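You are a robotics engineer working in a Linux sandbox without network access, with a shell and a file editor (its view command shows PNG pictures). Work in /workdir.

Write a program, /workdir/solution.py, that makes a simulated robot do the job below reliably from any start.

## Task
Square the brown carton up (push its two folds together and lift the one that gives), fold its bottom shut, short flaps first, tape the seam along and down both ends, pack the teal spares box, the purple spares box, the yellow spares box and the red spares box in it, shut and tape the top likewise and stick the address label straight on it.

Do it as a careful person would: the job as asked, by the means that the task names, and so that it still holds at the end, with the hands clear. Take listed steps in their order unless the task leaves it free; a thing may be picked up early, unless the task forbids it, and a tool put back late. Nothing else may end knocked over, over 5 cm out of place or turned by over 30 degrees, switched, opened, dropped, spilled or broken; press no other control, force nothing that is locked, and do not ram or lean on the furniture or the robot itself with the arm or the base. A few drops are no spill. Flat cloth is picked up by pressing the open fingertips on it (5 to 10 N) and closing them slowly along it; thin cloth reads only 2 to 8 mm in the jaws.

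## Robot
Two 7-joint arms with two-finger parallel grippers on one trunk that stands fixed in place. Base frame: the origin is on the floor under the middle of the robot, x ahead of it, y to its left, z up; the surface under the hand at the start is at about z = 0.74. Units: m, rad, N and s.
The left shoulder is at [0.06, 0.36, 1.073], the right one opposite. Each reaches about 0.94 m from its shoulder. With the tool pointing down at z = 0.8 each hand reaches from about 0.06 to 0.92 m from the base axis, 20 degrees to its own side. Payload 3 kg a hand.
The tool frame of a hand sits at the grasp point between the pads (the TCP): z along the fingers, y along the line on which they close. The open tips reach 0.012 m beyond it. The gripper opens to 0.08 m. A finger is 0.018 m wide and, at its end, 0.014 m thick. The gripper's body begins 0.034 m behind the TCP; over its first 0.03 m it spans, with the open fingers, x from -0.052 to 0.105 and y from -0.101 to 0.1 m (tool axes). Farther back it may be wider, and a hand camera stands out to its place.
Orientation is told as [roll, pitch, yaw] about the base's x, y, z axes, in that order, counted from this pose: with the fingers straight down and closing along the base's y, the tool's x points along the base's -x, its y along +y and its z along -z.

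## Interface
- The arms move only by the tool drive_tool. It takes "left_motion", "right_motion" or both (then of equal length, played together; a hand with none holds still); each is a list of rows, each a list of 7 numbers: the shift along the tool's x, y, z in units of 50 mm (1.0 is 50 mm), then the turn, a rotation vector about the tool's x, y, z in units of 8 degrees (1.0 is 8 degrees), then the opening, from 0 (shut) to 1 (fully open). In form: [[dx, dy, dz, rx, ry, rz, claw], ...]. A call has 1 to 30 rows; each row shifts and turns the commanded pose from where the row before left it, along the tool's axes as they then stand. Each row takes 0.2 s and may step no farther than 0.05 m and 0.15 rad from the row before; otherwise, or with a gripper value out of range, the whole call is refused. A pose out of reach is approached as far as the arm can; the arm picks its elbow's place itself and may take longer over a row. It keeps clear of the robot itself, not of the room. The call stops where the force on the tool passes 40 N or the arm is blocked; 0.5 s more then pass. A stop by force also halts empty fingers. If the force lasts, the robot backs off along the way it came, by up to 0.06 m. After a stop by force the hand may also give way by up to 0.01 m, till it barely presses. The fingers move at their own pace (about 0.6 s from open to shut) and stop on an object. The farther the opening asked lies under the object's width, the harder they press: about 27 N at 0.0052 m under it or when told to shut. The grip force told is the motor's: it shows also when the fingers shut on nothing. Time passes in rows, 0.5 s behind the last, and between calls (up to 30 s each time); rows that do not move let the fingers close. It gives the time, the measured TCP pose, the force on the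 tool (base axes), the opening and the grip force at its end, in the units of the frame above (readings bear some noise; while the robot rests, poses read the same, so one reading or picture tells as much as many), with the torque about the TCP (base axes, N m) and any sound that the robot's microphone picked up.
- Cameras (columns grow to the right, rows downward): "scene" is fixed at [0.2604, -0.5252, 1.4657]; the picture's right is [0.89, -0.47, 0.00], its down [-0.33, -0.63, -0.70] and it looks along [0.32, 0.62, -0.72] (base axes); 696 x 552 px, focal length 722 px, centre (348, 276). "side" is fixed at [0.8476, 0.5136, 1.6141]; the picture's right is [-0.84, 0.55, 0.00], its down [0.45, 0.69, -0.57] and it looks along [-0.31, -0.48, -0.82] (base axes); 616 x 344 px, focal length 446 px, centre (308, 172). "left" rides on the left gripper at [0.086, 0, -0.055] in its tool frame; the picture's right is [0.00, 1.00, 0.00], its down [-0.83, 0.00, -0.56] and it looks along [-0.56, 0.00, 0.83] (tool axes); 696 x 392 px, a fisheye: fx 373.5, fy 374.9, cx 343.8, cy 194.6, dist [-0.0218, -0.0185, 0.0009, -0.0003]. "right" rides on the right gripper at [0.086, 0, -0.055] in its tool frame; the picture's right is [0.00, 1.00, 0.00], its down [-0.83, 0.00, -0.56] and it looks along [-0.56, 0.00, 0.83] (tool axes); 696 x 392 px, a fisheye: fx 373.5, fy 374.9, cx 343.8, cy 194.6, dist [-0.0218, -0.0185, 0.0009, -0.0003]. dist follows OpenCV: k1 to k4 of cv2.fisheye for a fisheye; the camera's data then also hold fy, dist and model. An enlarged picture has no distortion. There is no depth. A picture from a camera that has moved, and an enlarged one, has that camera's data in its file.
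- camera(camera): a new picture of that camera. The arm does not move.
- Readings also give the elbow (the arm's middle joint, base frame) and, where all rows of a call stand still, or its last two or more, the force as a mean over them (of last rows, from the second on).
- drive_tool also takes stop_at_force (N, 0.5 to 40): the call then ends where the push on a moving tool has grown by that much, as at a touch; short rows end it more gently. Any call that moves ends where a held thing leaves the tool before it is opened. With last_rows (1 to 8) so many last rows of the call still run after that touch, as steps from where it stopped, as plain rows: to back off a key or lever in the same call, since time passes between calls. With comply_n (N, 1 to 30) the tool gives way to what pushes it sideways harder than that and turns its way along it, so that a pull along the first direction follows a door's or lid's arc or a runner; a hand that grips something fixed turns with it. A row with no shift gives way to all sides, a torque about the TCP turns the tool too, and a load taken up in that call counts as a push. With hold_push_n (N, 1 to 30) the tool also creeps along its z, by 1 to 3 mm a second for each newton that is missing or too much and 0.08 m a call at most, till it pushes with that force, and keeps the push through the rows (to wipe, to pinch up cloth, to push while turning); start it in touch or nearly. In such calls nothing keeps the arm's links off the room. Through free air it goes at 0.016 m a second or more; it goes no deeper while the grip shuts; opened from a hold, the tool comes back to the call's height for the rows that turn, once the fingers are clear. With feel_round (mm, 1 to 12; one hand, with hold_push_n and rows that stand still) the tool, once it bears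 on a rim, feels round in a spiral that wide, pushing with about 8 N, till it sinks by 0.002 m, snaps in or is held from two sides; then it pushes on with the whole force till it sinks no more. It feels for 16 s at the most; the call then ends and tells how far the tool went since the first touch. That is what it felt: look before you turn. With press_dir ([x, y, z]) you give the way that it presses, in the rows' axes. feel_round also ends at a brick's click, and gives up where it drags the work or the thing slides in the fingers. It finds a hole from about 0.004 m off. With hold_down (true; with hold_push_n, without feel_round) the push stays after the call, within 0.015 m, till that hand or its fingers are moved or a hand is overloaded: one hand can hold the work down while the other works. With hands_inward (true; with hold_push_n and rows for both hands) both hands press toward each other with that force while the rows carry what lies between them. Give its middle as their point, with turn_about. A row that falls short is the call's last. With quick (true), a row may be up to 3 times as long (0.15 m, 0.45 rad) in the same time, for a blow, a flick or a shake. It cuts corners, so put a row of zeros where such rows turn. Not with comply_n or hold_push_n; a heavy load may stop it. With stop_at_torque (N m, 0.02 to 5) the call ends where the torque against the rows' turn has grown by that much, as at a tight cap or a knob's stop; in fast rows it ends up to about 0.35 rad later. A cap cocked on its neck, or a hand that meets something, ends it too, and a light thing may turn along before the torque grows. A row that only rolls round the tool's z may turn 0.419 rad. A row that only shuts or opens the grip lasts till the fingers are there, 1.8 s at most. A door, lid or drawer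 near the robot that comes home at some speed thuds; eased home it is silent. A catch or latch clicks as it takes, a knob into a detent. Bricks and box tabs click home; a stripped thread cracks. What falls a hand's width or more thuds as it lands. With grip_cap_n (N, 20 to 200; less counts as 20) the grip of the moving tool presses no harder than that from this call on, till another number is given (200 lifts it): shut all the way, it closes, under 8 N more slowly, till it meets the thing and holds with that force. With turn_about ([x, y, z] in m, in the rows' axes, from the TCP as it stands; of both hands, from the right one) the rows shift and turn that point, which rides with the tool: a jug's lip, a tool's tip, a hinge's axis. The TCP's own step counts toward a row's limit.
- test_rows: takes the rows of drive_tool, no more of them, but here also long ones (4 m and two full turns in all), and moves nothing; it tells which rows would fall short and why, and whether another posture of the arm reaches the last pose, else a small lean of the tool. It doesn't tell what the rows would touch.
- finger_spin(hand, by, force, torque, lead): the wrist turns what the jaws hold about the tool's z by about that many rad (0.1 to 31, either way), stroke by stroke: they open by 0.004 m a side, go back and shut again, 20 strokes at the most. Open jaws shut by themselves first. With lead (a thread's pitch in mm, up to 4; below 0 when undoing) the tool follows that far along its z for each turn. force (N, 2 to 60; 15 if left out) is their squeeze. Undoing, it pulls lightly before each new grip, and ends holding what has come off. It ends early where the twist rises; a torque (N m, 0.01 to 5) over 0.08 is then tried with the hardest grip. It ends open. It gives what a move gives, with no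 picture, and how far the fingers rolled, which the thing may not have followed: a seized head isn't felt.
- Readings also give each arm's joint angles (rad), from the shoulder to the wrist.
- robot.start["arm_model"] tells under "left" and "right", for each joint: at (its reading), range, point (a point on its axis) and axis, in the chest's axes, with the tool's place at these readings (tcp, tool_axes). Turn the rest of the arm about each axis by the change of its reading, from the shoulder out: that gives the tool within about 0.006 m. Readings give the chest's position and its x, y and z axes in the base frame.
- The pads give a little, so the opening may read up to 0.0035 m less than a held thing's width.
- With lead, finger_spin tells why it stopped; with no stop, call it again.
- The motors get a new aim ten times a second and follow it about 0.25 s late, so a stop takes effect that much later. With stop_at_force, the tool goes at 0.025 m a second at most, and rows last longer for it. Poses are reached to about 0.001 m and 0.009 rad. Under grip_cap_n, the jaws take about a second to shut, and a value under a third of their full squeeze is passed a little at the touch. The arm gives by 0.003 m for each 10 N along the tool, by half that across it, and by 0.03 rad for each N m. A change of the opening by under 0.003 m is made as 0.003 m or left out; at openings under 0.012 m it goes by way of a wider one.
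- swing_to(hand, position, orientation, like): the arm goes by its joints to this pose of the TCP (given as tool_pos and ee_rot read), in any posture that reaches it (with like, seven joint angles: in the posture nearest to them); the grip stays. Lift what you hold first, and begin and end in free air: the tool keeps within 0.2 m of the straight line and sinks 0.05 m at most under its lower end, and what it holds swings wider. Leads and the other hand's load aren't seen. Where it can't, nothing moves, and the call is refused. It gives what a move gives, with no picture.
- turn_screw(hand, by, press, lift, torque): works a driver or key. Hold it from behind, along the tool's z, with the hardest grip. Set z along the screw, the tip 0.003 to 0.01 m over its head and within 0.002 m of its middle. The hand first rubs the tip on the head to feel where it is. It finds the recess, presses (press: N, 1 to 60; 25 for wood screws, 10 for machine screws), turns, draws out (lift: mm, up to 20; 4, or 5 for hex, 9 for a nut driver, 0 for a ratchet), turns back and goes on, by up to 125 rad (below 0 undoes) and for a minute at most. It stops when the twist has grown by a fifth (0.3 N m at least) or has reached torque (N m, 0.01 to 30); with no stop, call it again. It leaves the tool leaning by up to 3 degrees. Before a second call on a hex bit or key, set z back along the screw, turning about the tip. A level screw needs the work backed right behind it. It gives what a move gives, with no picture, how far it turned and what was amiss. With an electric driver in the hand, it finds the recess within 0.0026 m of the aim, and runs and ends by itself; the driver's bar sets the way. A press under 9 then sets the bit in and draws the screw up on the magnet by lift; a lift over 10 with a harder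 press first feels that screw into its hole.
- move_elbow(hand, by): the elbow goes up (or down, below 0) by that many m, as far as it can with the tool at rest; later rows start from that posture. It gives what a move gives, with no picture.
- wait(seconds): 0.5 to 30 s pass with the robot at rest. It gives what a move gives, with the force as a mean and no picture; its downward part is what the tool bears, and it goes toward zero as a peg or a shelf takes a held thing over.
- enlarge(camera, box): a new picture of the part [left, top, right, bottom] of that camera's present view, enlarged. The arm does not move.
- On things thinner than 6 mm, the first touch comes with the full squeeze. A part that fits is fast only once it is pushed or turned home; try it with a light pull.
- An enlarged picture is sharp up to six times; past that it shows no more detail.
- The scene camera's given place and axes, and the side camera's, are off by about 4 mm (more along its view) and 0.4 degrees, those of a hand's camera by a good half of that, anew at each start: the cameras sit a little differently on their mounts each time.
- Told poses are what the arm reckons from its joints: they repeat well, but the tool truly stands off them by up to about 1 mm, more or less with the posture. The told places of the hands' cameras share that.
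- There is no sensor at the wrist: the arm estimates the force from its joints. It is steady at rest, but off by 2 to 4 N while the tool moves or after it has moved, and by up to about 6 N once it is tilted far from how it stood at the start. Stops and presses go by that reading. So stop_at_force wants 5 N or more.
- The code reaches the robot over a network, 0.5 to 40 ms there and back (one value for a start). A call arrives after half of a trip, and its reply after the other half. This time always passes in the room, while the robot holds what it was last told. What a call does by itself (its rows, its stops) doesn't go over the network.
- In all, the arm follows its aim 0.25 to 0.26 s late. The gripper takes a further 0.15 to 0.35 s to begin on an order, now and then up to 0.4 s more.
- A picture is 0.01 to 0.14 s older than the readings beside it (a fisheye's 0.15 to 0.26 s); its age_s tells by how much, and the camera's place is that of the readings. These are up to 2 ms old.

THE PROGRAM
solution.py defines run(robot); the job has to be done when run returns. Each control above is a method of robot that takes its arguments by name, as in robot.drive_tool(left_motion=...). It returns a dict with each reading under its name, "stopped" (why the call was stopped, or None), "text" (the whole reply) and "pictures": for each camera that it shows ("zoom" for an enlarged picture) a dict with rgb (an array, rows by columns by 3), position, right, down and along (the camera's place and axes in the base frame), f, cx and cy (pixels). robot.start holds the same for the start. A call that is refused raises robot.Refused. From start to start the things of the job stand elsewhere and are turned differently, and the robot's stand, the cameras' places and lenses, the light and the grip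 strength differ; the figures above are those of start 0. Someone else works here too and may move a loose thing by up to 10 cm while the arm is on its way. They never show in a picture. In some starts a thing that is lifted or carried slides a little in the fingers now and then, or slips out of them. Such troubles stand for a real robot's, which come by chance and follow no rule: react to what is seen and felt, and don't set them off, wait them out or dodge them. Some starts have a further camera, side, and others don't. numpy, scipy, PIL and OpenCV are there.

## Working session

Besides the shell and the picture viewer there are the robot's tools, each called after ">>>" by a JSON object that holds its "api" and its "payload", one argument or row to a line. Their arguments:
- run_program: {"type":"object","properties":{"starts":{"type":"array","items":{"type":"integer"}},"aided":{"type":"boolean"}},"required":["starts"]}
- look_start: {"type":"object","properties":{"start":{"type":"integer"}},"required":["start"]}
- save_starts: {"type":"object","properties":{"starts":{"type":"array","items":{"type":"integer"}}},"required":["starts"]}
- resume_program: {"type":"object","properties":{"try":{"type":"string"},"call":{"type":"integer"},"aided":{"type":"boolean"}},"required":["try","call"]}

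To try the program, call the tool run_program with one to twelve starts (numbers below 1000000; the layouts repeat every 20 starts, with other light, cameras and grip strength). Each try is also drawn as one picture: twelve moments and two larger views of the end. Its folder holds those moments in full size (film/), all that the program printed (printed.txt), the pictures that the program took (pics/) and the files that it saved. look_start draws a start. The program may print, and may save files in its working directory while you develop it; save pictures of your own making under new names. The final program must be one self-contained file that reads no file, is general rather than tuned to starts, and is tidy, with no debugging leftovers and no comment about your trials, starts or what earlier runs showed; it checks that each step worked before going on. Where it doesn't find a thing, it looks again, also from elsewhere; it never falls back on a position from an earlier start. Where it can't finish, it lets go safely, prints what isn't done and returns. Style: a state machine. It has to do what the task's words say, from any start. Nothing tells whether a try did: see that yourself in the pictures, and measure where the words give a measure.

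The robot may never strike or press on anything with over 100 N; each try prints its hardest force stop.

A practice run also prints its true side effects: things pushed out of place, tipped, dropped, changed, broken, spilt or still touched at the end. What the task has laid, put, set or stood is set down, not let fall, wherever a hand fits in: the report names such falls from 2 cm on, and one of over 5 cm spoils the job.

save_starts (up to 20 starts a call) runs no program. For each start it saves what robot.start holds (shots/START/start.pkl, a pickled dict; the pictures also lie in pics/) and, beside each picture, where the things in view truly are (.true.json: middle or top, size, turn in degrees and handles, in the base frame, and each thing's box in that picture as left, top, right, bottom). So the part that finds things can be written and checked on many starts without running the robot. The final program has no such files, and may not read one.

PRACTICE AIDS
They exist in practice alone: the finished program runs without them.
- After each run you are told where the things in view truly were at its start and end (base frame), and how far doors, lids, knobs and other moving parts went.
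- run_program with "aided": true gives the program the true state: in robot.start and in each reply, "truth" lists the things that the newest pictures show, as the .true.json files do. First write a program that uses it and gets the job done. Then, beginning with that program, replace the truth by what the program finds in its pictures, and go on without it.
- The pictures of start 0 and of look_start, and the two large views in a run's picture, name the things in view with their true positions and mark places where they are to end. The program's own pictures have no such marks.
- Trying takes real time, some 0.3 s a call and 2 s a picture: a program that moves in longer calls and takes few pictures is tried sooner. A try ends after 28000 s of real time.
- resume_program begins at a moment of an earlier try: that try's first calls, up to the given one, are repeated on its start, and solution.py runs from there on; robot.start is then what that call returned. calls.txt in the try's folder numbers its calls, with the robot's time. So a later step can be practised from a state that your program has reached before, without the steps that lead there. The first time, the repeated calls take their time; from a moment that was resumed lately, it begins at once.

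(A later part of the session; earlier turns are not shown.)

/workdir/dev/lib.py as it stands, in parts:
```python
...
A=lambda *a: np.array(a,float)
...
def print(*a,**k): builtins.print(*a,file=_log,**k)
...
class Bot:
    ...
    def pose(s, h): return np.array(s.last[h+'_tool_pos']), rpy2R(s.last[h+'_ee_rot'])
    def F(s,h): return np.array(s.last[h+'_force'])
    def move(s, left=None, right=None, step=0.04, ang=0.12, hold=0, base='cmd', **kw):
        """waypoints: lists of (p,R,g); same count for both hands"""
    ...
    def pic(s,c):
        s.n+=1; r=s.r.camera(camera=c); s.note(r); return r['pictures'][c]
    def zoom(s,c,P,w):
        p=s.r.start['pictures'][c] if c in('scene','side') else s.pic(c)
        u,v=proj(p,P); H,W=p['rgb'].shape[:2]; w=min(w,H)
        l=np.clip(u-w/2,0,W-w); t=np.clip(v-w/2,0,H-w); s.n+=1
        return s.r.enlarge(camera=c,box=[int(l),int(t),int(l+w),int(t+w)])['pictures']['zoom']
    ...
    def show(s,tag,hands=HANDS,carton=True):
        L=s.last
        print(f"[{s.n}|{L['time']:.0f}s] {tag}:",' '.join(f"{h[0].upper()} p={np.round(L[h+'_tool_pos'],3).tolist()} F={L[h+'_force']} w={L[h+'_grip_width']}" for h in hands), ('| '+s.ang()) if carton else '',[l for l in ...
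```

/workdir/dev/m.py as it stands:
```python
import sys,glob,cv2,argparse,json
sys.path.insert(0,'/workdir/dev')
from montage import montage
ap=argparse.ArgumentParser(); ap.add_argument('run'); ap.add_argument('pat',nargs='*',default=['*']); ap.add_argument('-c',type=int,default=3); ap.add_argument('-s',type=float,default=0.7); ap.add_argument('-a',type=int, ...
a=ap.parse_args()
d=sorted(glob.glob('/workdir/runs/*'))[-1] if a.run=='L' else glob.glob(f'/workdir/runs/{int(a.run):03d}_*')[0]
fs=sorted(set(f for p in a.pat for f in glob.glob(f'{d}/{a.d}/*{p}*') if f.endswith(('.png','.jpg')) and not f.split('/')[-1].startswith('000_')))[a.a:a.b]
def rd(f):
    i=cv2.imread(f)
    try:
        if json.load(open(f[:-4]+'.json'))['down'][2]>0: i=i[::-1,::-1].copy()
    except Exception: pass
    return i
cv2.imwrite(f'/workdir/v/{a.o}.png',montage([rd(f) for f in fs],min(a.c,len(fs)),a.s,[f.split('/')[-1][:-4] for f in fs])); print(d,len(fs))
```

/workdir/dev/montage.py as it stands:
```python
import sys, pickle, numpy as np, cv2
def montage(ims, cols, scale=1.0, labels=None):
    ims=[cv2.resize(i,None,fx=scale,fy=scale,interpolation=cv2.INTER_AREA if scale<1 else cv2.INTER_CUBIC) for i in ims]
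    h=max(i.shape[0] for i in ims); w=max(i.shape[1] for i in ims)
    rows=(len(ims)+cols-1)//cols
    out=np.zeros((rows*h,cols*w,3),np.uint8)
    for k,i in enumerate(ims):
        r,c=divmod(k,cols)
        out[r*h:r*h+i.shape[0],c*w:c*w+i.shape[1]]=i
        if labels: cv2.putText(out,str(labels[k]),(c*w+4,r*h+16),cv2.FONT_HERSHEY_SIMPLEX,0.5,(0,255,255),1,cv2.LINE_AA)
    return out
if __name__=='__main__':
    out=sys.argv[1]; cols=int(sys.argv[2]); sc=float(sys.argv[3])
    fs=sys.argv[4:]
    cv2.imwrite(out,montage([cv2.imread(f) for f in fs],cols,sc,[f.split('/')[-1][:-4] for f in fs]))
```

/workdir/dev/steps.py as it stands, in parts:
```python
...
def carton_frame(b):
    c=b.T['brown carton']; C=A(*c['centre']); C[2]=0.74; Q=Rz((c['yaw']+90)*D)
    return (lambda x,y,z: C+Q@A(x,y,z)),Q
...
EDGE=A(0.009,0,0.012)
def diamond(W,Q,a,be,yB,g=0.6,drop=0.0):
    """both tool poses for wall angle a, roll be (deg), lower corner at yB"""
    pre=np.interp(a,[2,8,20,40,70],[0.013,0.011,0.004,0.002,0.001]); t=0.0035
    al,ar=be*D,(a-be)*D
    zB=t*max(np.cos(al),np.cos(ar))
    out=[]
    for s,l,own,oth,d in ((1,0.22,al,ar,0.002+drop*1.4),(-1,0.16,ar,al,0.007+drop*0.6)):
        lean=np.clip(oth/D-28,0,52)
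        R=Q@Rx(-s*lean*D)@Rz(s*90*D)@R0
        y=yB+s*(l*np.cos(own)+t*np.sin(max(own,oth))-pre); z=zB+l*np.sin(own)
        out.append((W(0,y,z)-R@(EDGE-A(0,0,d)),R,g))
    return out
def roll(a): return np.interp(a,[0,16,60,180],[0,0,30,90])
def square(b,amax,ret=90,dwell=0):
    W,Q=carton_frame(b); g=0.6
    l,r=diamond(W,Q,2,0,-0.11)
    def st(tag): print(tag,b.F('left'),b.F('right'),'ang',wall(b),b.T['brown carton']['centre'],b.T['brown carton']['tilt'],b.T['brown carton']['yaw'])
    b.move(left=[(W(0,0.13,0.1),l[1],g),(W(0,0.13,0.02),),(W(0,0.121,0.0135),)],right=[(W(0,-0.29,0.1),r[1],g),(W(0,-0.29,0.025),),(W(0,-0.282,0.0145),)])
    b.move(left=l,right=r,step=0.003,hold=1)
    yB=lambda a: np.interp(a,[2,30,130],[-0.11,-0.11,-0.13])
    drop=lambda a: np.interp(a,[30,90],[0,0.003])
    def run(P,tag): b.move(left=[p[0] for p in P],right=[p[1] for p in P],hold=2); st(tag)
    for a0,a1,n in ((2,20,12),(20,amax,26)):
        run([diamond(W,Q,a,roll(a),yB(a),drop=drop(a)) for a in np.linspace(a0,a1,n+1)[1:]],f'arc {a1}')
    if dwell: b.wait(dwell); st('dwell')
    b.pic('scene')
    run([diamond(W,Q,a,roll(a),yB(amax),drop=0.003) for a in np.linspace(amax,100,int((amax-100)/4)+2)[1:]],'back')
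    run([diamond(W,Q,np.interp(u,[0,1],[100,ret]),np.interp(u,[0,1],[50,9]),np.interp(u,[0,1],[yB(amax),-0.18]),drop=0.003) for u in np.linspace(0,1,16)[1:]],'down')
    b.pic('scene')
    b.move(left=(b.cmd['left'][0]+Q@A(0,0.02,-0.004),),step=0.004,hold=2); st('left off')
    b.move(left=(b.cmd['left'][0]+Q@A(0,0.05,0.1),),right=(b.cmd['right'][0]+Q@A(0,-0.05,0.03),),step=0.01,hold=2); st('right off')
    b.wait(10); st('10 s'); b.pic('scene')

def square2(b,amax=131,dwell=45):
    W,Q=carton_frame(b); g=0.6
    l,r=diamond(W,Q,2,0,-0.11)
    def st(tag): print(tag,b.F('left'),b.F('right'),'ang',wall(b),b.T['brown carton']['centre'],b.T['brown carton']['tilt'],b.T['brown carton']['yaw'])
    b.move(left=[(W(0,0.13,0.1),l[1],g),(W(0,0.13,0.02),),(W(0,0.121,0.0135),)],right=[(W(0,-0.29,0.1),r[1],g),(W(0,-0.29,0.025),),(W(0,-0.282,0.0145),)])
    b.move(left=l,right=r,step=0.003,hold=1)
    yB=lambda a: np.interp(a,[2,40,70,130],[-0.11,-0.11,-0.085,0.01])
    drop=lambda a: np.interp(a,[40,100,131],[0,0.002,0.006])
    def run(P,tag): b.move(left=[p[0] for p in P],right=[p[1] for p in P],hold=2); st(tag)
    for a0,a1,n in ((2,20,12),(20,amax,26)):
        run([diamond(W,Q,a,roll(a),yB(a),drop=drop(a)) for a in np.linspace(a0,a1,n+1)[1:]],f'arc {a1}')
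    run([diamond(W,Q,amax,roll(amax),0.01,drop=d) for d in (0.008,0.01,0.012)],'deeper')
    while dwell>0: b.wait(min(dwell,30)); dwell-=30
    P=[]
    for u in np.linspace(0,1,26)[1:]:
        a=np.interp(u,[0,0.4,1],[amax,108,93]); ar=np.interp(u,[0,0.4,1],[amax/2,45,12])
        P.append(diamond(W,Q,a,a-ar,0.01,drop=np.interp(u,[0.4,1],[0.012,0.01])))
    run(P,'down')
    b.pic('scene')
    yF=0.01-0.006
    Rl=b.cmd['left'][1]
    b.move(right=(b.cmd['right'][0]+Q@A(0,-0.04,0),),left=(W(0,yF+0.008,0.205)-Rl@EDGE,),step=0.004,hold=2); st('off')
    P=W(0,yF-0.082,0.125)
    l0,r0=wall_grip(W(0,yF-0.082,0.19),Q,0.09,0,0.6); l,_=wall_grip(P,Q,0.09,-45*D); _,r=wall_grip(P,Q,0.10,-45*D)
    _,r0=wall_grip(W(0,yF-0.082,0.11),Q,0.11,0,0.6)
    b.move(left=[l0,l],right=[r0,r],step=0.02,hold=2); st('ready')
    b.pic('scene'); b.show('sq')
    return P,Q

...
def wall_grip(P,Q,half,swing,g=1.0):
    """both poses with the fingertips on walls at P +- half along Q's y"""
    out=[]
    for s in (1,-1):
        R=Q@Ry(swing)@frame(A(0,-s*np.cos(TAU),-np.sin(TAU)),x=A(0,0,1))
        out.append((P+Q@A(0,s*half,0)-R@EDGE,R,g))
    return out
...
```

View /workdir/v/m.png

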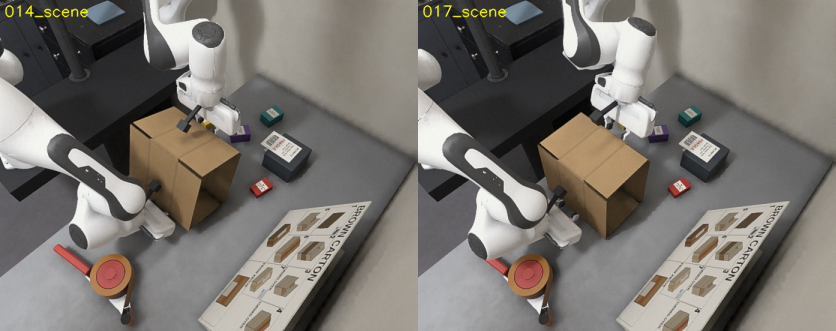

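```bash
cd /workdir; python3 - <<'E'
s=open('dev/steps.py').read()
s=s.replace("0.002+drop*1.4),(-1,0.16,ar,al,0.007+drop*0.6)","0.002),(-1,0.16,ar,al,0.007+drop)")
a=s.index("def square2")
t=s[a:].replace("[40,100,131],[0,0.002,0.006]","[60,131],[0,0.003]").replace("    run([diamond(W,Q,amax,roll(amax),0.01,drop=d) for d in (0.008,0.01,0.012)],'deeper')\n","").replace("drop=np.interp(u,[0.4,1],[0.012,0.01])","drop=0.003")
t=t.replace("left=(W(0,yF+0.008,0.205)-Rl@EDGE,),step=0.004,hold=2); st('off')","left=(W(0,yF-0.002,0.2225)-Rl@EDGE,),step=0.004,hold=2); st('off')\n    b.move(left=[(W(0,yF+0.015,0.226)-Rl@EDGE,),(W(0,yF+0.015,0.205)-Rl@EDGE,)],hold=1); st('unhooked')")
t=t.replace("Q,0.09,0,0.6); l,_=wall_grip(P,Q,0.09,","Q,0.095,0,0.6); l,_=wall_grip(P,Q,0.092,")
open('dev/steps.py','w').write(s[:a]+t)
E
```

```text
(no output)
```

>>> {"api": "run_program", "payload": {
  "starts": [19],
  "aided": true
}}

```text
start 19: the program ran to its end; ended at 88 s after 20 calls; force stops 0; side effects: spares is still touched; spares left top is still touched; spares front top is still touched; picture: runs/021_start19/film.png
truly, at the start (base frame, m): brown carton middle [0.573, -0.035, 0.742], turned -90.0 degrees; teal spares box middle [0.604, 0.352, 0.76], turned 169.0 degrees; brown carton inside top [0.528, -0.035, 0.823], turned -90.0 degrees; purple spares box middle [0.569, 0.201, 0.761], turned 141.0 degrees; yellow spares box middle [0.436, 0.169, 0.756], turned 78.0 degrees; red spares box middle [0.763, 0.076, 0.752], turned 166.0 degrees; address label middle [0.73, 0.215, 0.815], turned -90.0 degrees; brown carton back wall middle [0.573, -0.195, 0.751], turned to 178.0 degrees (shut 90.0, open 0.0); brown carton back top flap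 middle [0.664, -0.195, 0.751], turned to 0.0 degrees (shut 90.0, open 0.0); brown carton back bottom flap middle [0.482, -0.195, 0.751], turned to 0.0 degrees (shut 90.0, open 0.0); brown carton front top flap middle [0.664, -0.035, 0.742], turned to 0.0 degrees (shut 90.0, open 0.0); brown carton left wall middle [0.573, -0.005, 0.748], turned to 2.0 degrees (shut 90.0, open 0.0); brown carton left top flap middle [0.66, -0.005, 0.748], turned to 0.0 degrees (shut 90.0, open 0.0); red tape gun middle [0.604, -0.441, 0.769], turned 10.0 degrees; brown carton front bottom flap middle [0.482, -0.035, 0.742], turned to 0.0 degrees (shut 90.0, open 0.0); brown carton left bottom flap middle [0.486, -0.005, 0.748], turned to 0.0 degrees (shut 90.0, open 0.0)
truly, at the end (base frame, m): brown carton middle [0.507, 0.008, 0.848], turned -85.0 degrees; teal spares box middle [0.604, 0.352, 0.76], turned 169.0 degrees; brown carton inside top [0.479, -0.075, 0.881], turned -85.0 degrees; purple spares box middle [0.569, 0.201, 0.761], turned 141.0 degrees; yellow spares box middle [0.436, 0.169, 0.756], turned 78.0 degrees; red spares box middle [0.763, 0.076, 0.752], turned 166.0 degrees; address label middle [0.73, 0.215, 0.815], turned -90.0 degrees; brown carton back wall middle [0.539, -0.152, 0.85], turned to 112.1 degrees (shut 90.0, open 0.0); brown carton front top flap middle [0.596, 0.029, 0.843], turned to -5.0 degrees (shut 90.0, open 0.0); brown carton back bottom flap middle [0.449, -0.17, 0.854], turned to 0.0 degrees (shut 90.0, open 0.0); brown carton left wall middle [0.519, -0.031, 0.953], turned to 67.9 degrees (shut 90.0, open 0.0); brown carton left top flap middle [0.603, -0.014, 0.938], turned to 15.9 degrees (shut 90.0, open 0.0); brown carton back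 top flap middle [0.628, -0.135, 0.846], turned to 0.0 degrees (shut 90.0, open 0.0); brown carton front bottom flap middle [0.417, -0.01, 0.853], turned to 0.0 degrees (shut 90.0, open 0.0); brown carton left bottom flap middle [0.434, -0.048, 0.957], turned to 0.0 degrees (shut 90.0, open 0.0); brown carton right top flap middle [0.612, -0.097, 0.743], turned to 1.7 degrees (shut 90.0, open 0.0)
truly, parts that move: brown carton back wall turns from 90 (shut) to 0 (open) degrees: 178 at the start, 47.5 to 178 on the way, 112.1 at the end; brown carton back top flap turns from 90 (shut) to 0 (open) degrees: 0 at the start, 0 to 0 on the way, 0 at the end; brown carton back bottom flap turns from 90 (shut) to 0 (open) degrees: 0 at the start, 0 to 0 on the way, 0 at the end; brown carton front top flap turns from 90 (shut) to 0 (open) degrees: 0 at the start, -6.1 to 0 on the way, -5 at the end; brown carton left wall turns from 90 (shut) to 0 (open) degrees: 2 at the start, 2 to 132.5 on the way, 67.9 at the end; brown carton left top flap turns from 90 (shut) to 0 (open) degrees: 0 at the start, 0 to 17.7 on the way, 15.9 at the end; brown carton front bottom flap turns from 90 (shut) to 0 (open) degrees: 0 at the start, 0 to 0 on the way, 0 at the end; brown carton left bottom flap turns from 90 (shut) to 0 (open) degrees: 0 at the start, 0 to 0 on the way, 0 at the end
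```

```bash
cd /workdir; dev/L; python3 dev/m.py L scene -c 3 -s 0.6
```

```text
== /workdir/runs/021_start19
  off left 0.012 0.01 []
  off right 0.012 0.01 []
arc 20 [-1.   7.7 -3. ] [ 0.6 -8.   0.6] ang 18.0 [0.573, -0.034, 0.748] 2 -90.0
arc 131 [ 0.   0.9 -1.2] [ 1.8 -1.4  0.2] ang 132.5 [0.573, 0.021, 0.84] 65 -90.0
down [-0.1  1.6  3.5] [ 2.2 -0.2  0.2] ang 93.4 [0.573, -0.006, 0.851] 80 -90.0
off [-0.8  1.   5.6] [ 1.1  0.8 -0.6] ang 91.5 [0.573, -0.029, 0.853] 91 90.0
unhooked [-0.8 -0.7  0.1] [1.3 0.7 0.8] ang 87.7 [0.573, -0.022, 0.853] 88 -89.0
ready [ 0.8 -3.7  3.1] [2.2 0.6 0.4] ang 88.2 [0.574, -0.023, 0.853] 88 -90.0
[12|76s] sq: L p=[0.575, -0.005, 0.863] F=[0.8, -3.7, 3.1] w=0.08 R p=[0.575, -0.228, 0.863] F=[2.2, 0.6, 0.4] w=0.08 | rw=88.2 lw=88.2 bw=91.8 lb=0 rb? fb=0 bb=0 lt=0 rt? ft=0 bt=0 C=[0.574, -0.023, 0.853] yaw -90.0 tilt 88 
[ 0.573 -0.113  0.865] [ 0.5745 -0.105   0.8535]
[13|78s] near: L p=[0.575, -0.011, 0.864] F=[1.5, -2.4, 1.9] w=0.08 R p=[0.575, -0.214, 0.863] F=[3.1, 1.0, 1.3] w=0.08 | rw=90.2 lw=90.2 bw=89.8 lb=0 rb? fb=0 bb=0 lt=0 rt? ft=0 bt=0 C=[0.574, -0.028, 0.854] yaw 90.0 tilt 90 
[14|79s] squeezed: L p=[0.576, -0.014, 0.863] F=[0.5, 5.7, 2.9] w=0.08 R p=[0.575, -0.211, 0.863] F=[1.9, -7.7, 1.3] w=0.08 | rw=90.2 lw=90.2 bw=89.8 lb=0 rb? fb=0 bb=0 lt=0 rt? ft=0 bt=0 C=[0.574, -0.03, 0.854] yaw 90.0 tilt 90 
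  off left 0.013 0.05 []
  off right 0.009 0.03 []
[16|85s] turned: L p=[0.534, 0.023, 0.883] F=[1.5, 13.6, 20.7] w=0.08 R p=[0.532, -0.182, 0.877] F=[4.7, -13.9, 5.8] w=0.08 | rw=74.3 lw=74.3 bw=105.7 lb=0 rb? fb=0 bb=0 lt=8.9 rt? ft=-0.3 bt=0 C=[0.511, -0.01, 0.85] yaw -83.0 tilt 74 
  off left 0.010 0.04 []
  off right 0.009 0.03 []
[18|87s] down: L p=[0.532, 0.021, 0.874] F=[-1.1, 13.6, 15.5] w=0.08 R p=[0.532, -0.182, 0.871] F=[5.5, -15.8, 5.3] w=0.08 | rw? lw=74.4 bw=105.6 lb=0 rb? fb=0 bb=0 lt=17.7 rt=2.3 ft=-6.1 bt=0 C=[0.509, -0.009, 0.851] yaw -85.0 tilt 74 
[19|88s] off: L p=[0.529, 0.047, 0.872] F=[-1.1, -2.8, 7.2] w=0.08 R p=[0.528, -0.206, 0.869] F=[1.0, 1.8, 0.8] w=0.08 | rw? lw=67.9 bw=112.1 lb=0 rb? fb=0 bb=0 lt=15.9 rt=1.7 ft=-5 bt=0 C=[0.507, 0.008, 0.848] yaw -85.0 tilt 68 
/workdir/runs/021_start19 5
```

View /workdir/v/m.png

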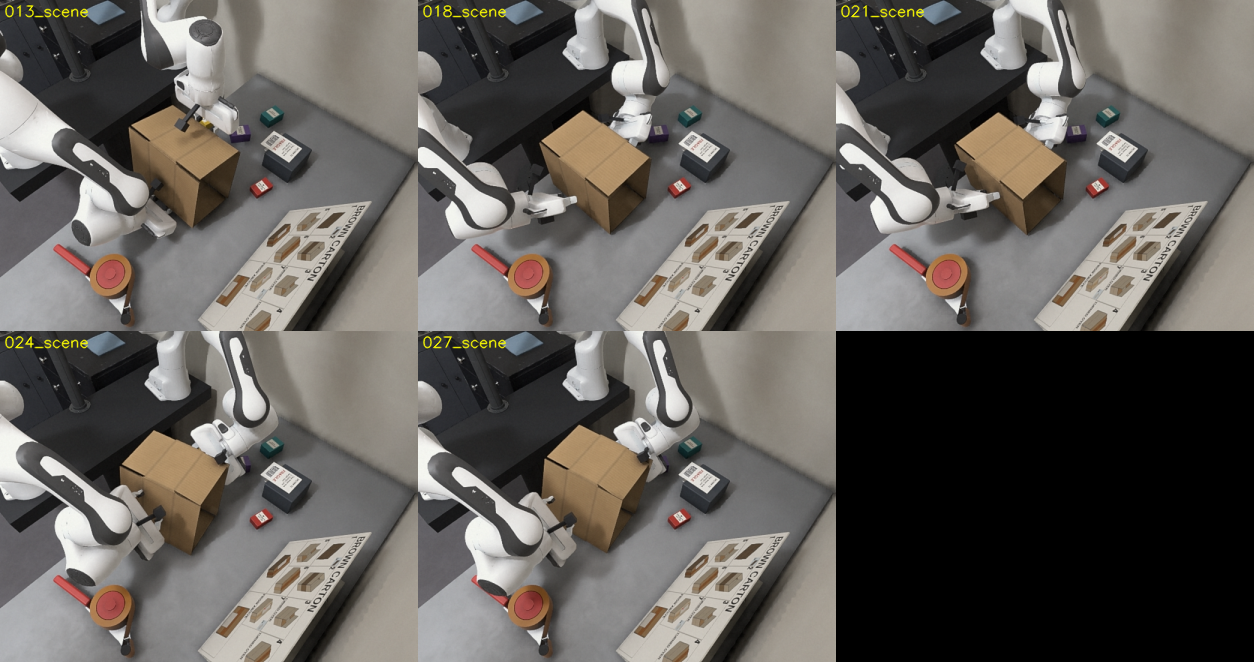

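```bash
cd /workdir; ls runs/021_start19/film; cat runs/021_start19/calls.txt | tail -9; cat > dev/exp.py <<'E'
from steps import *
def main(b):
    Q=np.eye(3); P=A(0.573,-0.113,0.865); s0=-45*D; pre=0.0035
    b.cmd['left'],b.cmd['right']=[x[:2] for x in wall_grip(P,Q,0.082-pre,s0)]
    def go(P,s,tag):
        l,r=wall_grip(P,Q,0.082-pre,s*D); b.move(left=l,right=r,step=0.015,hold=2); b.show(tag); print(b.last['left_wrist_torque'],b.last['right_wrist_torque']); b.pic('scene')
    go(P+A(0,0,0.02),-45,'l1'); go(P+A(0,0,0.07),-45,'l2')
    for s in (-30,-15,0,20): go(P+A(0,0,0.07),s,s)
E
```

```text
00_0s.png
01_6s.png
02_15s.png
03_61s.png
04_67s.png
05_67s.png
06_76s.png
07_76s.png
08_79s.png
09_85s.png
10_88s.png
11_88s.png
12 76.2 s camera
13 77.6 s drive_tool
14 79.3 s drive_tool
15 79.3 s camera
16 85.1 s drive_tool
17 85.1 s camera
18 86.7 s drive_tool
19 88.4 s drive_tool
20 88.4 s camera
```

>>> {"api": "resume_program", "payload": {
  "try": "021_start19",
  "call": 14,
  "aided": true
}}

```text
start 19: the program ran to its end; ended at 89 s after 12 calls; force stops 0; side effects: spares is still touched; spares back is still touched; spares back top is still touched; spares front top is still touched; picture: runs/022_start19/film.png
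truly, at the start (base frame, m): brown carton middle [0.573, -0.035, 0.742], turned -90.0 degrees; teal spares box middle [0.604, 0.352, 0.76], turned 169.0 degrees; brown carton inside top [0.528, -0.035, 0.823], turned -90.0 degrees; purple spares box middle [0.569, 0.201, 0.761], turned 141.0 degrees; yellow spares box middle [0.436, 0.169, 0.756], turned 78.0 degrees; red spares box middle [0.763, 0.076, 0.752], turned 166.0 degrees; address label middle [0.73, 0.215, 0.815], turned -90.0 degrees; brown carton back wall middle [0.573, -0.195, 0.751], turned to 178.0 degrees (shut 90.0, open 0.0); brown carton back top flap middle [0.664, -0.195, 0.751], turned to 0.0 degrees (shut 90.0, open 0.0); brown carton back bottom flap middle [0.482, -0.195, 0.751], turned to 0.0 degrees (shut 90.0, open 0.0); brown carton front top flap middle [0.664, -0.035, 0.742], turned to 0.0 degrees (shut 90.0, open 0.0); brown carton left wall middle [0.573, -0.005, 0.748], turned to 2.0 degrees (shut 90.0, open 0.0); brown carton left top flap middle [0.66, -0.005, 0.748], turned to 0.0 degrees (shut 90.0, open 0.0); red tape gun middle [0.604, -0.441, 0.769], turned 10.0 degrees; brown carton front bottom flap middle [0.482, -0.035, 0.742], turned to 0.0 degrees (shut 90.0, open 0.0); brown carton left bottom flap middle [0.486, -0.005, 0.748], turned to 0.0 degrees (shut 90.0, open 0.0)
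truly, at the end (base frame, m): brown carton middle [0.572, -0.031, 0.853], turned -90.0 degrees; teal spares box middle [0.604, 0.352, 0.76], turned 169.0 degrees; brown carton inside top [0.528, -0.113, 0.854], turned -90.0 degrees; purple spares box middle [0.569, 0.201, 0.761], turned 141.0 degrees; yellow spares box middle [0.436, 0.169, 0.756], turned 78.0 degrees; red spares box middle [0.763, 0.076, 0.752], turned 166.0 degrees; address label middle [0.73, 0.215, 0.815], turned -90.0 degrees; brown carton back wall middle [0.573, -0.195, 0.854], turned to 90.6 degrees (shut 90.0, open 0.0); brown carton left wall middle [0.573, -0.112, 0.965], turned to 89.4 degrees (shut 90.0, open 0.0); brown carton front top flap middle [0.664, -0.031, 0.853], turned to 0.0 degrees (shut 90.0, open 0.0); brown carton back top flap middle [0.664, -0.195, 0.854], turned to 0.0 degrees (shut 90.0, open 0.0); brown carton back bottom flap middle [0.482, -0.195, 0.854], turned to 0.0 degrees (shut 90.0, open 0.0); brown carton front bottom flap middle [0.481, -0.031, 0.853], turned to 0.0 degrees (shut 90.0, open 0.0); brown carton left top flap middle [0.66, -0.112, 0.965], turned to 0.0 degrees (shut 90.0, open 0.0); brown carton left bottom flap middle [0.485, -0.112, 0.965], turned to 0.0 degrees (shut 90.0, open 0.0); brown carton right wall middle [0.573, -0.114, 0.742], turned to 89.4 degrees (shut 90.0, open 0.0)
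truly, parts that move: brown carton back wall turns from 90 (shut) to 0 (open) degrees: 178 at the start, 47.5 to 178 on the way, 90.6 at the end; brown carton back top flap turns from 90 (shut) to 0 (open) degrees: 0 at the start, 0 to 0 on the way, 0 at the end; brown carton back bottom flap turns from 90 (shut) to 0 (open) degrees: 0 at the start, 0 to 0 on the way, 0 at the end; brown carton front top flap turns from 90 (shut) to 0 (open) degrees: 0 at the start, 0 to 0 on the way, 0 at the end; brown carton left wall turns from 90 (shut) to 0 (open) degrees: 2 at the start, 2 to 132.5 on the way, 89.4 at the end; brown carton left top flap turns from 90 (shut) to 0 (open) degrees: 0 at the start, 0 to 0 on the way, 0 at the end; brown carton front bottom flap turns from 90 (shut) to 0 (open) degrees: 0 at the start, 0 to 0 on the way, 0 at the end; brown carton left bottom flap turns from 90 (shut) to 0 (open) degrees: 0 at the start, 0 to 0 on the way, 0 at the end
```

```bash
cd /workdir; dev/L; python3 dev/m.py L scene -c 3 -s 0.6
```

```text
== /workdir/runs/022_start19
[1|81s] l1: L p=[0.576, -0.014, 0.882] F=[0.8, 7.3, 1.2] w=0.08 R p=[0.575, -0.21, 0.883] F=[1.9, -7.9, 0.5] w=0.08 | rw? lw=90.1 bw=90 lb=0 rb? fb=0 bb=0 lt=0 rt? ft=0 bt=0 C=[0.574, -0.03, 0.854] yaw 90.0 tilt 90 
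[0.24, 0.42, -0.09] [0.13, 0.19, -0.02]
[3|82s] l2: L p=[0.576, -0.014, 0.932] F=[0.6, 6.6, -0.4] w=0.08 R p=[0.575, -0.21, 0.933] F=[2.0, -9.4, 0.7] w=0.08 | rw=89.9 lw=89.9 bw=90.1 lb=0 rb? fb=0 bb=0 lt=0 rt? ft=0 bt=0 C=[0.575, -0.03, 0.853] yaw -90.0 tilt 90 
[0.19, 0.3, -0.05] [0.1, 0.25, 0.14]
[5|84s] -30: L p=[0.576, -0.014, 0.932] F=[0.3, 6.8, 1.2] w=0.08 R p=[0.575, -0.211, 0.932] F=[2.6, -9.0, 0.7] w=0.08 | rw=89.9 lw=89.9 bw=90.1 lb=0 rb? fb=0 bb=0 lt=0 rt? ft=0 bt=0 C=[0.574, -0.031, 0.853] yaw -90.0 tilt 90 
[0.39, 0.33, -0.28] [0.21, 0.23, 0.2]
[7|86s] -15: L p=[0.575, -0.014, 0.932] F=[0.5, 7.6, 1.0] w=0.08 R p=[0.575, -0.211, 0.933] F=[2.6, -10.3, 0.8] w=0.08 | rw=89.7 lw=89.7 bw=90.3 lb=0 rb? fb=0 bb=0 lt=0 rt? ft=0 bt=0 C=[0.574, -0.031, 0.853] yaw -89.0 tilt 90 
[0.45, 0.23, -0.33] [0.11, 0.28, 0.13]
[9|87s] 0: L p=[0.575, -0.014, 0.932] F=[0.5, 7.3, 2.9] w=0.08 R p=[0.574, -0.21, 0.933] F=[2.2, -9.2, 0.3] w=0.08 | rw=89.4 lw=89.4 bw=90.6 lb=0 rb? fb=0 bb=0 lt=0 rt? ft=0 bt=0 C=[0.573, -0.031, 0.854] yaw -73.0 tilt 89 
[0.48, 0.22, -0.34] [0.25, 0.1, 0.2]
[11|89s] 20: L p=[0.574, -0.014, 0.932] F=[0.3, 7.7, 2.3] w=0.08 R p=[0.574, -0.211, 0.933] F=[1.8, -8.6, 0.8] w=0.08 | rw=89.4 lw=89.4 bw=90.6 lb=0 rb? fb=0 bb=0 lt=0 rt? ft=0 bt=0 C=[0.572, -0.031, 0.853] yaw -90.0 tilt 89 
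[0.41, 0.29, -0.4] [0.19, 0.19, 0.13]
/workdir/runs/022_start19 6
```

View /workdir/v/m.png

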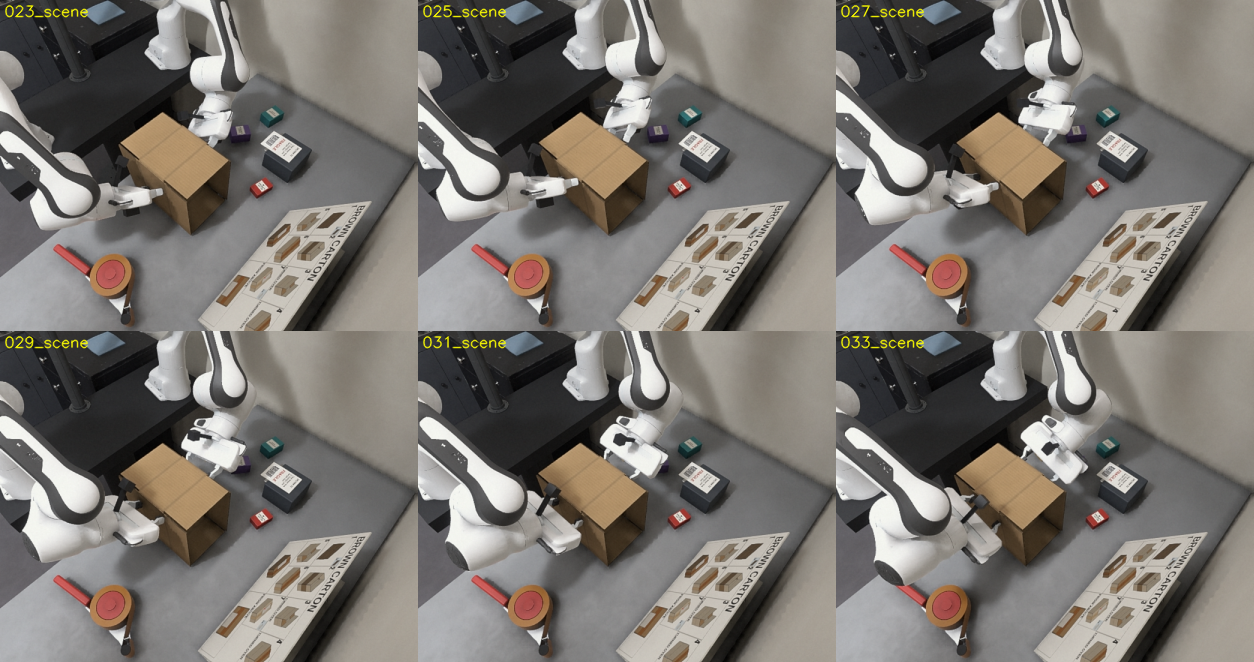

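```bash
cd /workdir; cat > dev/exp.py <<'E'
from steps import *
def main(b):
    Q=np.eye(3); P=A(0.573,-0.113,0.865); s0=-45*D; pre=0.0035
    b.cmd['left'],b.cmd['right']=[x[:2] for x in wall_grip(P,Q,0.082-pre,s0)]
    def go(P,s,pre,tag):
        l,r=wall_grip(P,Q,0.082-pre,s*D); b.move(left=l,right=r,step=0.005,hold=4); print(tag,b.F('left'),b.F('right'),b.last['left_wrist_torque'],b.last['right_wrist_torque'],b.pose('left')[0],b.T['brown carton']['centre'])
    go(P,-45,-0.005,'free'); go(P+A(0,0,0.02),-45,-0.005,'free up'); go(P,-45,-0.005,'free down')
    for pre in (0.0035,0.008,0.012):
        go(P,-45,pre,f'sq {pre}'); go(P+A(0,0,0.02),-45,pre,'up'); go(P,-45,pre,'down');  go(P-A(0,0,0.02),-45,pre,'down more'); go(P,-45,-0.005,'free')
    b.zoom('scene',b.pose('right')[0],160)
E
```

```text
(no output)
```

>>> {"api": "resume_program", "payload": {
  "try": "021_start19",
  "call": 14,
  "aided": true
}}

```text
start 19: the program crashed; ended at 118 s after 18 calls; force stops 0; side effects: none; picture: runs/023_start19/film.png
truly, at the start (base frame, m): brown carton middle [0.573, -0.035, 0.742], turned -90.0 degrees; teal spares box middle [0.604, 0.352, 0.76], turned 169.0 degrees; brown carton inside top [0.528, -0.035, 0.823], turned -90.0 degrees; purple spares box middle [0.569, 0.201, 0.761], turned 141.0 degrees; yellow spares box middle [0.436, 0.169, 0.756], turned 78.0 degrees; red spares box middle [0.763, 0.076, 0.752], turned 166.0 degrees; address label middle [0.73, 0.215, 0.815], turned -90.0 degrees; brown carton back wall middle [0.573, -0.195, 0.751], turned to 178.0 degrees (shut 90.0, open 0.0); brown carton back top flap middle [0.664, -0.195, 0.751], turned to 0.0 degrees (shut 90.0, open 0.0); brown carton back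 bottom flap middle [0.482, -0.195, 0.751], turned to 0.0 degrees (shut 90.0, open 0.0); brown carton front top flap middle [0.664, -0.035, 0.742], turned to 0.0 degrees (shut 90.0, open 0.0); brown carton left wall middle [0.573, -0.005, 0.748], turned to 2.0 degrees (shut 90.0, open 0.0); brown carton left top flap middle [0.66, -0.005, 0.748], turned to 0.0 degrees (shut 90.0, open 0.0); red tape gun middle [0.604, -0.441, 0.769], turned 10.0 degrees; brown carton front bottom flap middle [0.482, -0.035, 0.742], turned to 0.0 degrees (shut 90.0, open 0.0); brown carton left bottom flap middle [0.486, -0.005, 0.748], turned to 0.0 degrees (shut 90.0, open 0.0)
truly, at the end (base frame, m): brown carton middle [0.586, -0.033, 0.852], turned -94.0 degrees; teal spares box middle [0.604, 0.352, 0.76], turned 169.0 degrees; purple spares box middle [0.569, 0.201, 0.761], turned 141.0 degrees; yellow spares box middle [0.436, 0.169, 0.756], turned 78.0 degrees; red spares box middle [0.763, 0.076, 0.752], turned 166.0 degrees; address label middle [0.73, 0.215, 0.815], turned -90.0 degrees; brown carton back wall middle [0.573, -0.196, 0.853], turned to 97.1 degrees (shut 90.0, open 0.0); brown carton front bottom flap middle [0.495, -0.026, 0.853], turned to 1.3 degrees (shut 90.0, open 0.0); brown carton back top flap middle [0.665, -0.203, 0.853], turned to 0.0 degrees (shut 90.0, open 0.0); brown carton back bottom flap middle [0.482, -0.189, 0.853], turned to 0.0 degrees (shut 90.0, open 0.0); brown carton front top flap middle [0.677, -0.039, 0.852], turned to 0.0 degrees (shut 90.0, open 0.0); brown carton left wall middle [0.581, -0.101, 0.964], turned to 82.9 degrees (shut 90.0, open 0.0); brown carton right wall middle [0.579, -0.128, 0.742], turned to 82.9 degrees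 (shut 90.0, open 0.0); brown carton left bottom flap middle [0.494, -0.094, 0.964], turned to 0.0 degrees (shut 90.0, open 0.0); brown carton left top flap middle [0.668, -0.107, 0.964], turned to 0.0 degrees (shut 90.0, open 0.0); brown carton right top flap middle [0.666, -0.134, 0.742], turned to 0.8 degrees (shut 90.0, open 0.0)
truly, parts that move: brown carton back wall turns from 90 (shut) to 0 (open) degrees: 178 at the start, 89.8 to 178 on the way, 97.1 at the end; brown carton back top flap turns from 90 (shut) to 0 (open) degrees: 0 at the start, 0 to 0 on the way, 0 at the end; brown carton back bottom flap turns from 90 (shut) to 0 (open) degrees: 0 at the start, 0 to 0 on the way, 0 at the end; brown carton front top flap turns from 90 (shut) to 0 (open) degrees: 0 at the start, 0 to 0 on the way, 0 at the end; brown carton left wall turns from 90 (shut) to 0 (open) degrees: 2 at the start, 2 to 90.2 on the way, 82.9 at the end; brown carton left top flap turns from 90 (shut) to 0 (open) degrees: 0 at the start, 0 to 0 on the way, 0 at the end; brown carton front bottom flap turns from 90 (shut) to 0 (open) degrees: 0 at the start, 0 to 1.6 on the way, 1.3 at the end; brown carton left bottom flap turns from 90 (shut) to 0 (open) degrees: 0 at the start, 0 to 0 on the way, 0 at the end
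Traceback (most recent call last):
  File "solution.py", line 4, in run
    try: exp.main(exp.Bot(robot))
         ~~~~~~~~^^^^^^^^^^^^^^^^
  File "/workdir/dev/exp.py", line 10, in main
    b.zoom('scene',b.pose('right')[0],160)
    ~~~~~~^^^^^^^^^^^^^^^^^^^^^^^^^^^^^^^^
  File "/workdir/dev/lib.py", line 73, in zoom
    p=s.r.start['pictures'][c] if c in('scene','side') else s.pic(c)
      ~~~~~~~~~~~~~~~~~~~~~^^^
KeyError: 'scene'
```

```bash
cd /workdir; dev/L; python3 dev/m.py L zoom -c 3 -s 0.8
```

```text
== /workdir/runs/023_start19
free [ 0.7 -3.6  2.7] [2.5 0.1 1.5] [0.42, 0.44, 0.13] [0.09, 0.2, 0.0] [ 0.5748 -0.0109  0.864 ] [0.574, -0.028, 0.853]
free up [ 0.4 -2.6  0. ] [ 1.6 -0.3  0.9] [0.13, 0.32, 0.01] [0.13, 0.14, 0.03] [ 0.5749 -0.0101  0.8835] [0.575, -0.028, 0.853]
free down [ 0.7 -3.5  2.9] [1.1 0.4 1.3] [0.46, 0.43, 0.04] [0.15, 0.22, 0.03] [ 0.5746 -0.0102  0.8635] [0.575, -0.028, 0.853]
sq 0.0035 [0.7 5.1 1.6] [ 2.4 -7.6  0.6] [0.4, 0.4, -0.02] [0.2, 0.25, 0.14] [ 0.5755 -0.014   0.8627] [0.576, -0.03, 0.853]
up [ 1.   5.1 -0.2] [ 1.6 -7.2  0.3] [0.22, 0.39, -0.15] [0.26, 0.28, -0.06] [ 0.5759 -0.0142  0.8825] [0.576, -0.03, 0.853]
down [1.6 5.8 3.9] [ 2.5 -7.6  1.4] [0.55, 0.58, -0.16] [0.13, 0.23, 0.07] [ 0.576  -0.014   0.8629] [0.576, -0.03, 0.853]
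down more [0.4 6.5 4.1] [ 1.2 -8.6  1.2] [0.57, 0.56, 0.04] [0.25, 0.13, 0.05] [ 0.5756 -0.0138  0.8428] [0.576, -0.03, 0.853]
free [ 0.2 -2.8  0.2] [2.2 1.  1.2] [0.22, 0.29, 0.05] [0.2, 0.24, -0.07] [ 0.5752 -0.0107  0.8635] [0.576, -0.028, 0.853]
  off left 0.010 0.01 []
  off right 0.009 0.01 []
sq 0.008 [ 0.9 14.6  1.6] [  2.4 -15.5   1.4] [0.36, 0.32, -0.11] [0.15, 0.25, 0.12] [ 0.5766 -0.0143  0.862 ] [0.577, -0.03, 0.854]
  off left 0.010 0.01 []
  off right 0.009 0.01 []
up [ 1.  14.3  0.1] [  1.8 -16.2   0.6] [0.25, 0.37, -0.15] [0.2, 0.31, 0.1] [ 0.5769 -0.0145  0.8818] [0.577, -0.031, 0.853]
  off left 0.011 0.01 []
  off right 0.008 0.01 []
down [ 1.4 14.1  2.7] [  2.1 -16.3   1.5] [0.49, 0.48, -0.1] [0.07, 0.25, 0.1] [ 0.577  -0.0139  0.8619] [0.578, -0.03, 0.853]
  off left 0.010 0.01 []
  off right 0.009 0.01 []
down more [ 1.2 14.1  2.2] [  2.3 -15.4   2.7] [0.36, 0.39, 0.0] [0.04, 0.29, 0.15] [ 0.576  -0.0142  0.842 ] [0.578, -0.03, 0.854]
free [ 1.  -3.8 -0.5] [2.2 1.4 0.8] [0.21, 0.31, -0.04] [0.18, 0.29, -0.06] [ 0.5747 -0.0109  0.8632] [0.578, -0.028, 0.853]
sq 0.012 [ 0.9 -0.6  1.6] [ 3.6 -1.2  1. ] [0.24, 0.42, -0.06] [0.18, 0.23, 0.16] [ 0.5751 -0.028   0.8632] [0.588, -0.039, 0.931]
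up [ 1.7 -1.1 -0.3] [ 1.6 -0.7  0.8] [0.13, 0.31, -0.22] [0.2, 0.15, -0.09] [ 0.5743 -0.028   0.8829] [0.586, -0.041, 0.932]
down [1.4 0.6 2.2] [ 2.5 -1.6  0.8] [0.23, 0.43, -0.03] [0.08, 0.16, 0.04] [ 0.5748 -0.0277  0.8637] [0.588, -0.039, 0.93]
down more [0.2 0.5 2.4] [ 1.4 -2.6  1.8] [0.22, 0.42, 0.02] [0.09, 0.26, 0.03] [ 0.5746 -0.0278  0.8435] [0.589, -0.037, 0.931]
free [ 0.8 -3.   0.6] [1.5 1.  0.6] [0.21, 0.38, -0.09] [0.01, 0.24, -0.12] [ 0.5745 -0.0118  0.8638] [0.586, -0.033, 0.852]Traceback (most recent call last):
  File "/workdir/dev/m.py", line 14, in <module>
    cv2.imwrite(f'/workdir/v/{a.o}.png',montage([rd(f) for f in fs],min(a.c,len(fs)),a.s,[f.split('/')[-1][:-4] for f in fs])); print(d,len(fs))
                                        ~~~~~~~^^^^^^^^^^^^^^^^^^^^^^^^^^^^^^^^^^^^^^^^^^^^^^^^^^^^^^^^^^^^^^^^^^^^^^^^^^^^^^
  File "/workdir/dev/montage.py", line 4, in montage
    h=max(i.shape[0] for i in ims); w=max(i.shape[1] for i in ims)
ValueError: max() iterable argument is empty
```

View /workdir/v/m.png

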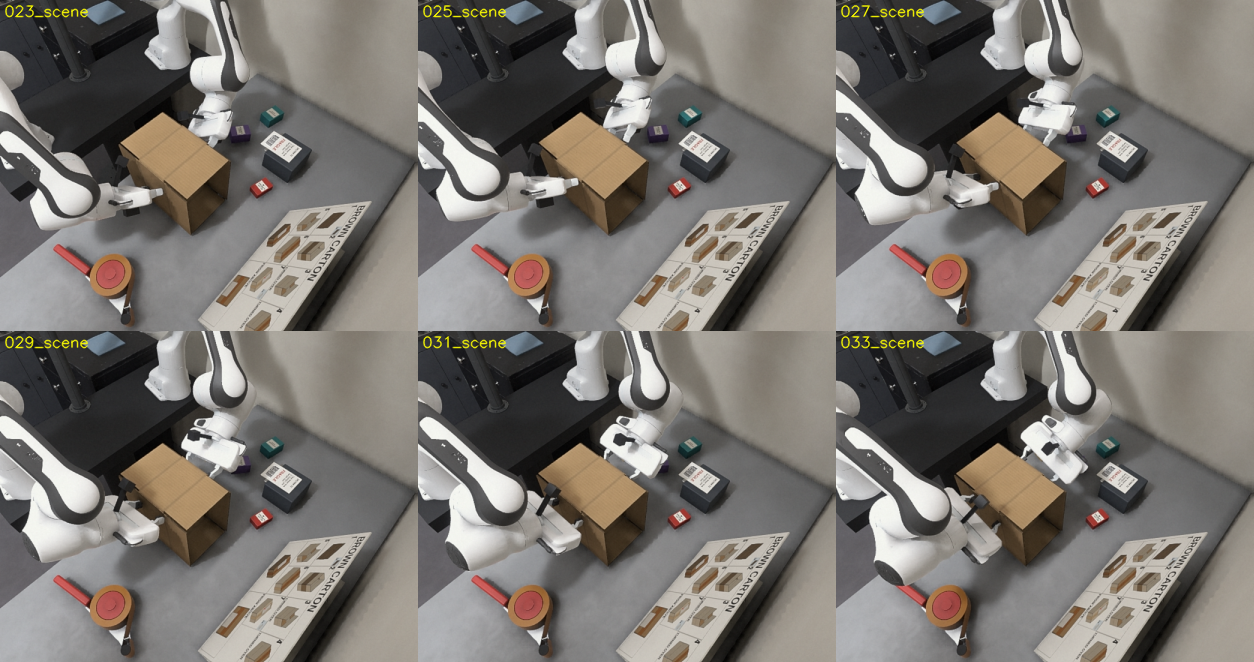

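```bash
cd /workdir; cat > dev/exp.py <<'E'
from steps import *
def main(b):
    W,Q=carton_frame(b)
    Rl=R0
    b.move(left=[(W(0,0.04,0.1),Rl,0.0),(W(0,0.04,0.025),)])
    b.move(left=(W(0,0.04,0.014),),step=0.003,hold=3); print('L press',b.F('left'))
    for tag,R,g in (('flat shut',R0,0.0),('flat open',R0,0.5),('pitch10',Ry(10*D)@R0,0.0),('pitch-28',Ry(-28*D)@R0,0.0),('roll15',Rx(15*D)@R0,0.0)):
        low=min((R@A(x,y,0.012))[2] for x in(-0.009,0.009) for y in(-0.014-g*0.04,0.014+g*0.04))
        z=0.0128-low
        b.move(right=[(W(0,-0.21,z+0.02),R,g),(W(0,-0.21,z+0.003),)],hold=2)
        b.move(right=(W(0,-0.21,z-0.005),),step=0.002,hold=3); f0=b.F('right'); p=b.pose('right')[0]
        b.move(right=(W(0.012,-0.21,z-0.005),),step=0.002,hold=3); f1=b.F('right'); c1=b.T['brown carton']['centre']
        b.move(right=(W(-0.012,-0.21,z-0.005),),step=0.002,hold=3); f2=b.F('right')
        print(tag,round(p[2]+low-0.74,4),f0,f1,f2,c1,b.T['brown carton']['centre'],b.T['brown carton']['yaw'])
        b.move(right=(W(0,-0.21,z+0.02),))
    # finger on the bare table
    b.move(right=[(W(0,-0.30,0.05),R0,0.0),(W(0,-0.30,0.015),)],hold=2)
    b.move(right=(W(0,-0.30,0.008),),step=0.002,hold=3); f0=b.F('right')
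    b.move(right=(W(0.012,-0.30,0.008),),step=0.002,hold=3); f1=b.F('right')
    b.move(right=(W(-0.012,-0.30,0.008),),step=0.002,hold=3); print('table',f0,f1,b.F('right'))
    b.move(right=[(W(0,-0.30,0.05),),(W(-0.15,-0.02,0.05),Rz(90*D)@R0),(W(-0.15,0.04,0.0135),)]) if 0 else None
    b.move(right=[(W(0,-0.295,0.0145),)],hold=2); print('before',b.F('left'),b.F('right'))
    for y in (-0.28,-0.275,-0.27,-0.265,-0.26):
        b.move(right=(W(0,y,0.0145),),step=0.002,hold=3); print('push',y,b.F('left'),b.F('right'),b.T['brown carton']['centre'])
E
```

```text
(no output)
```

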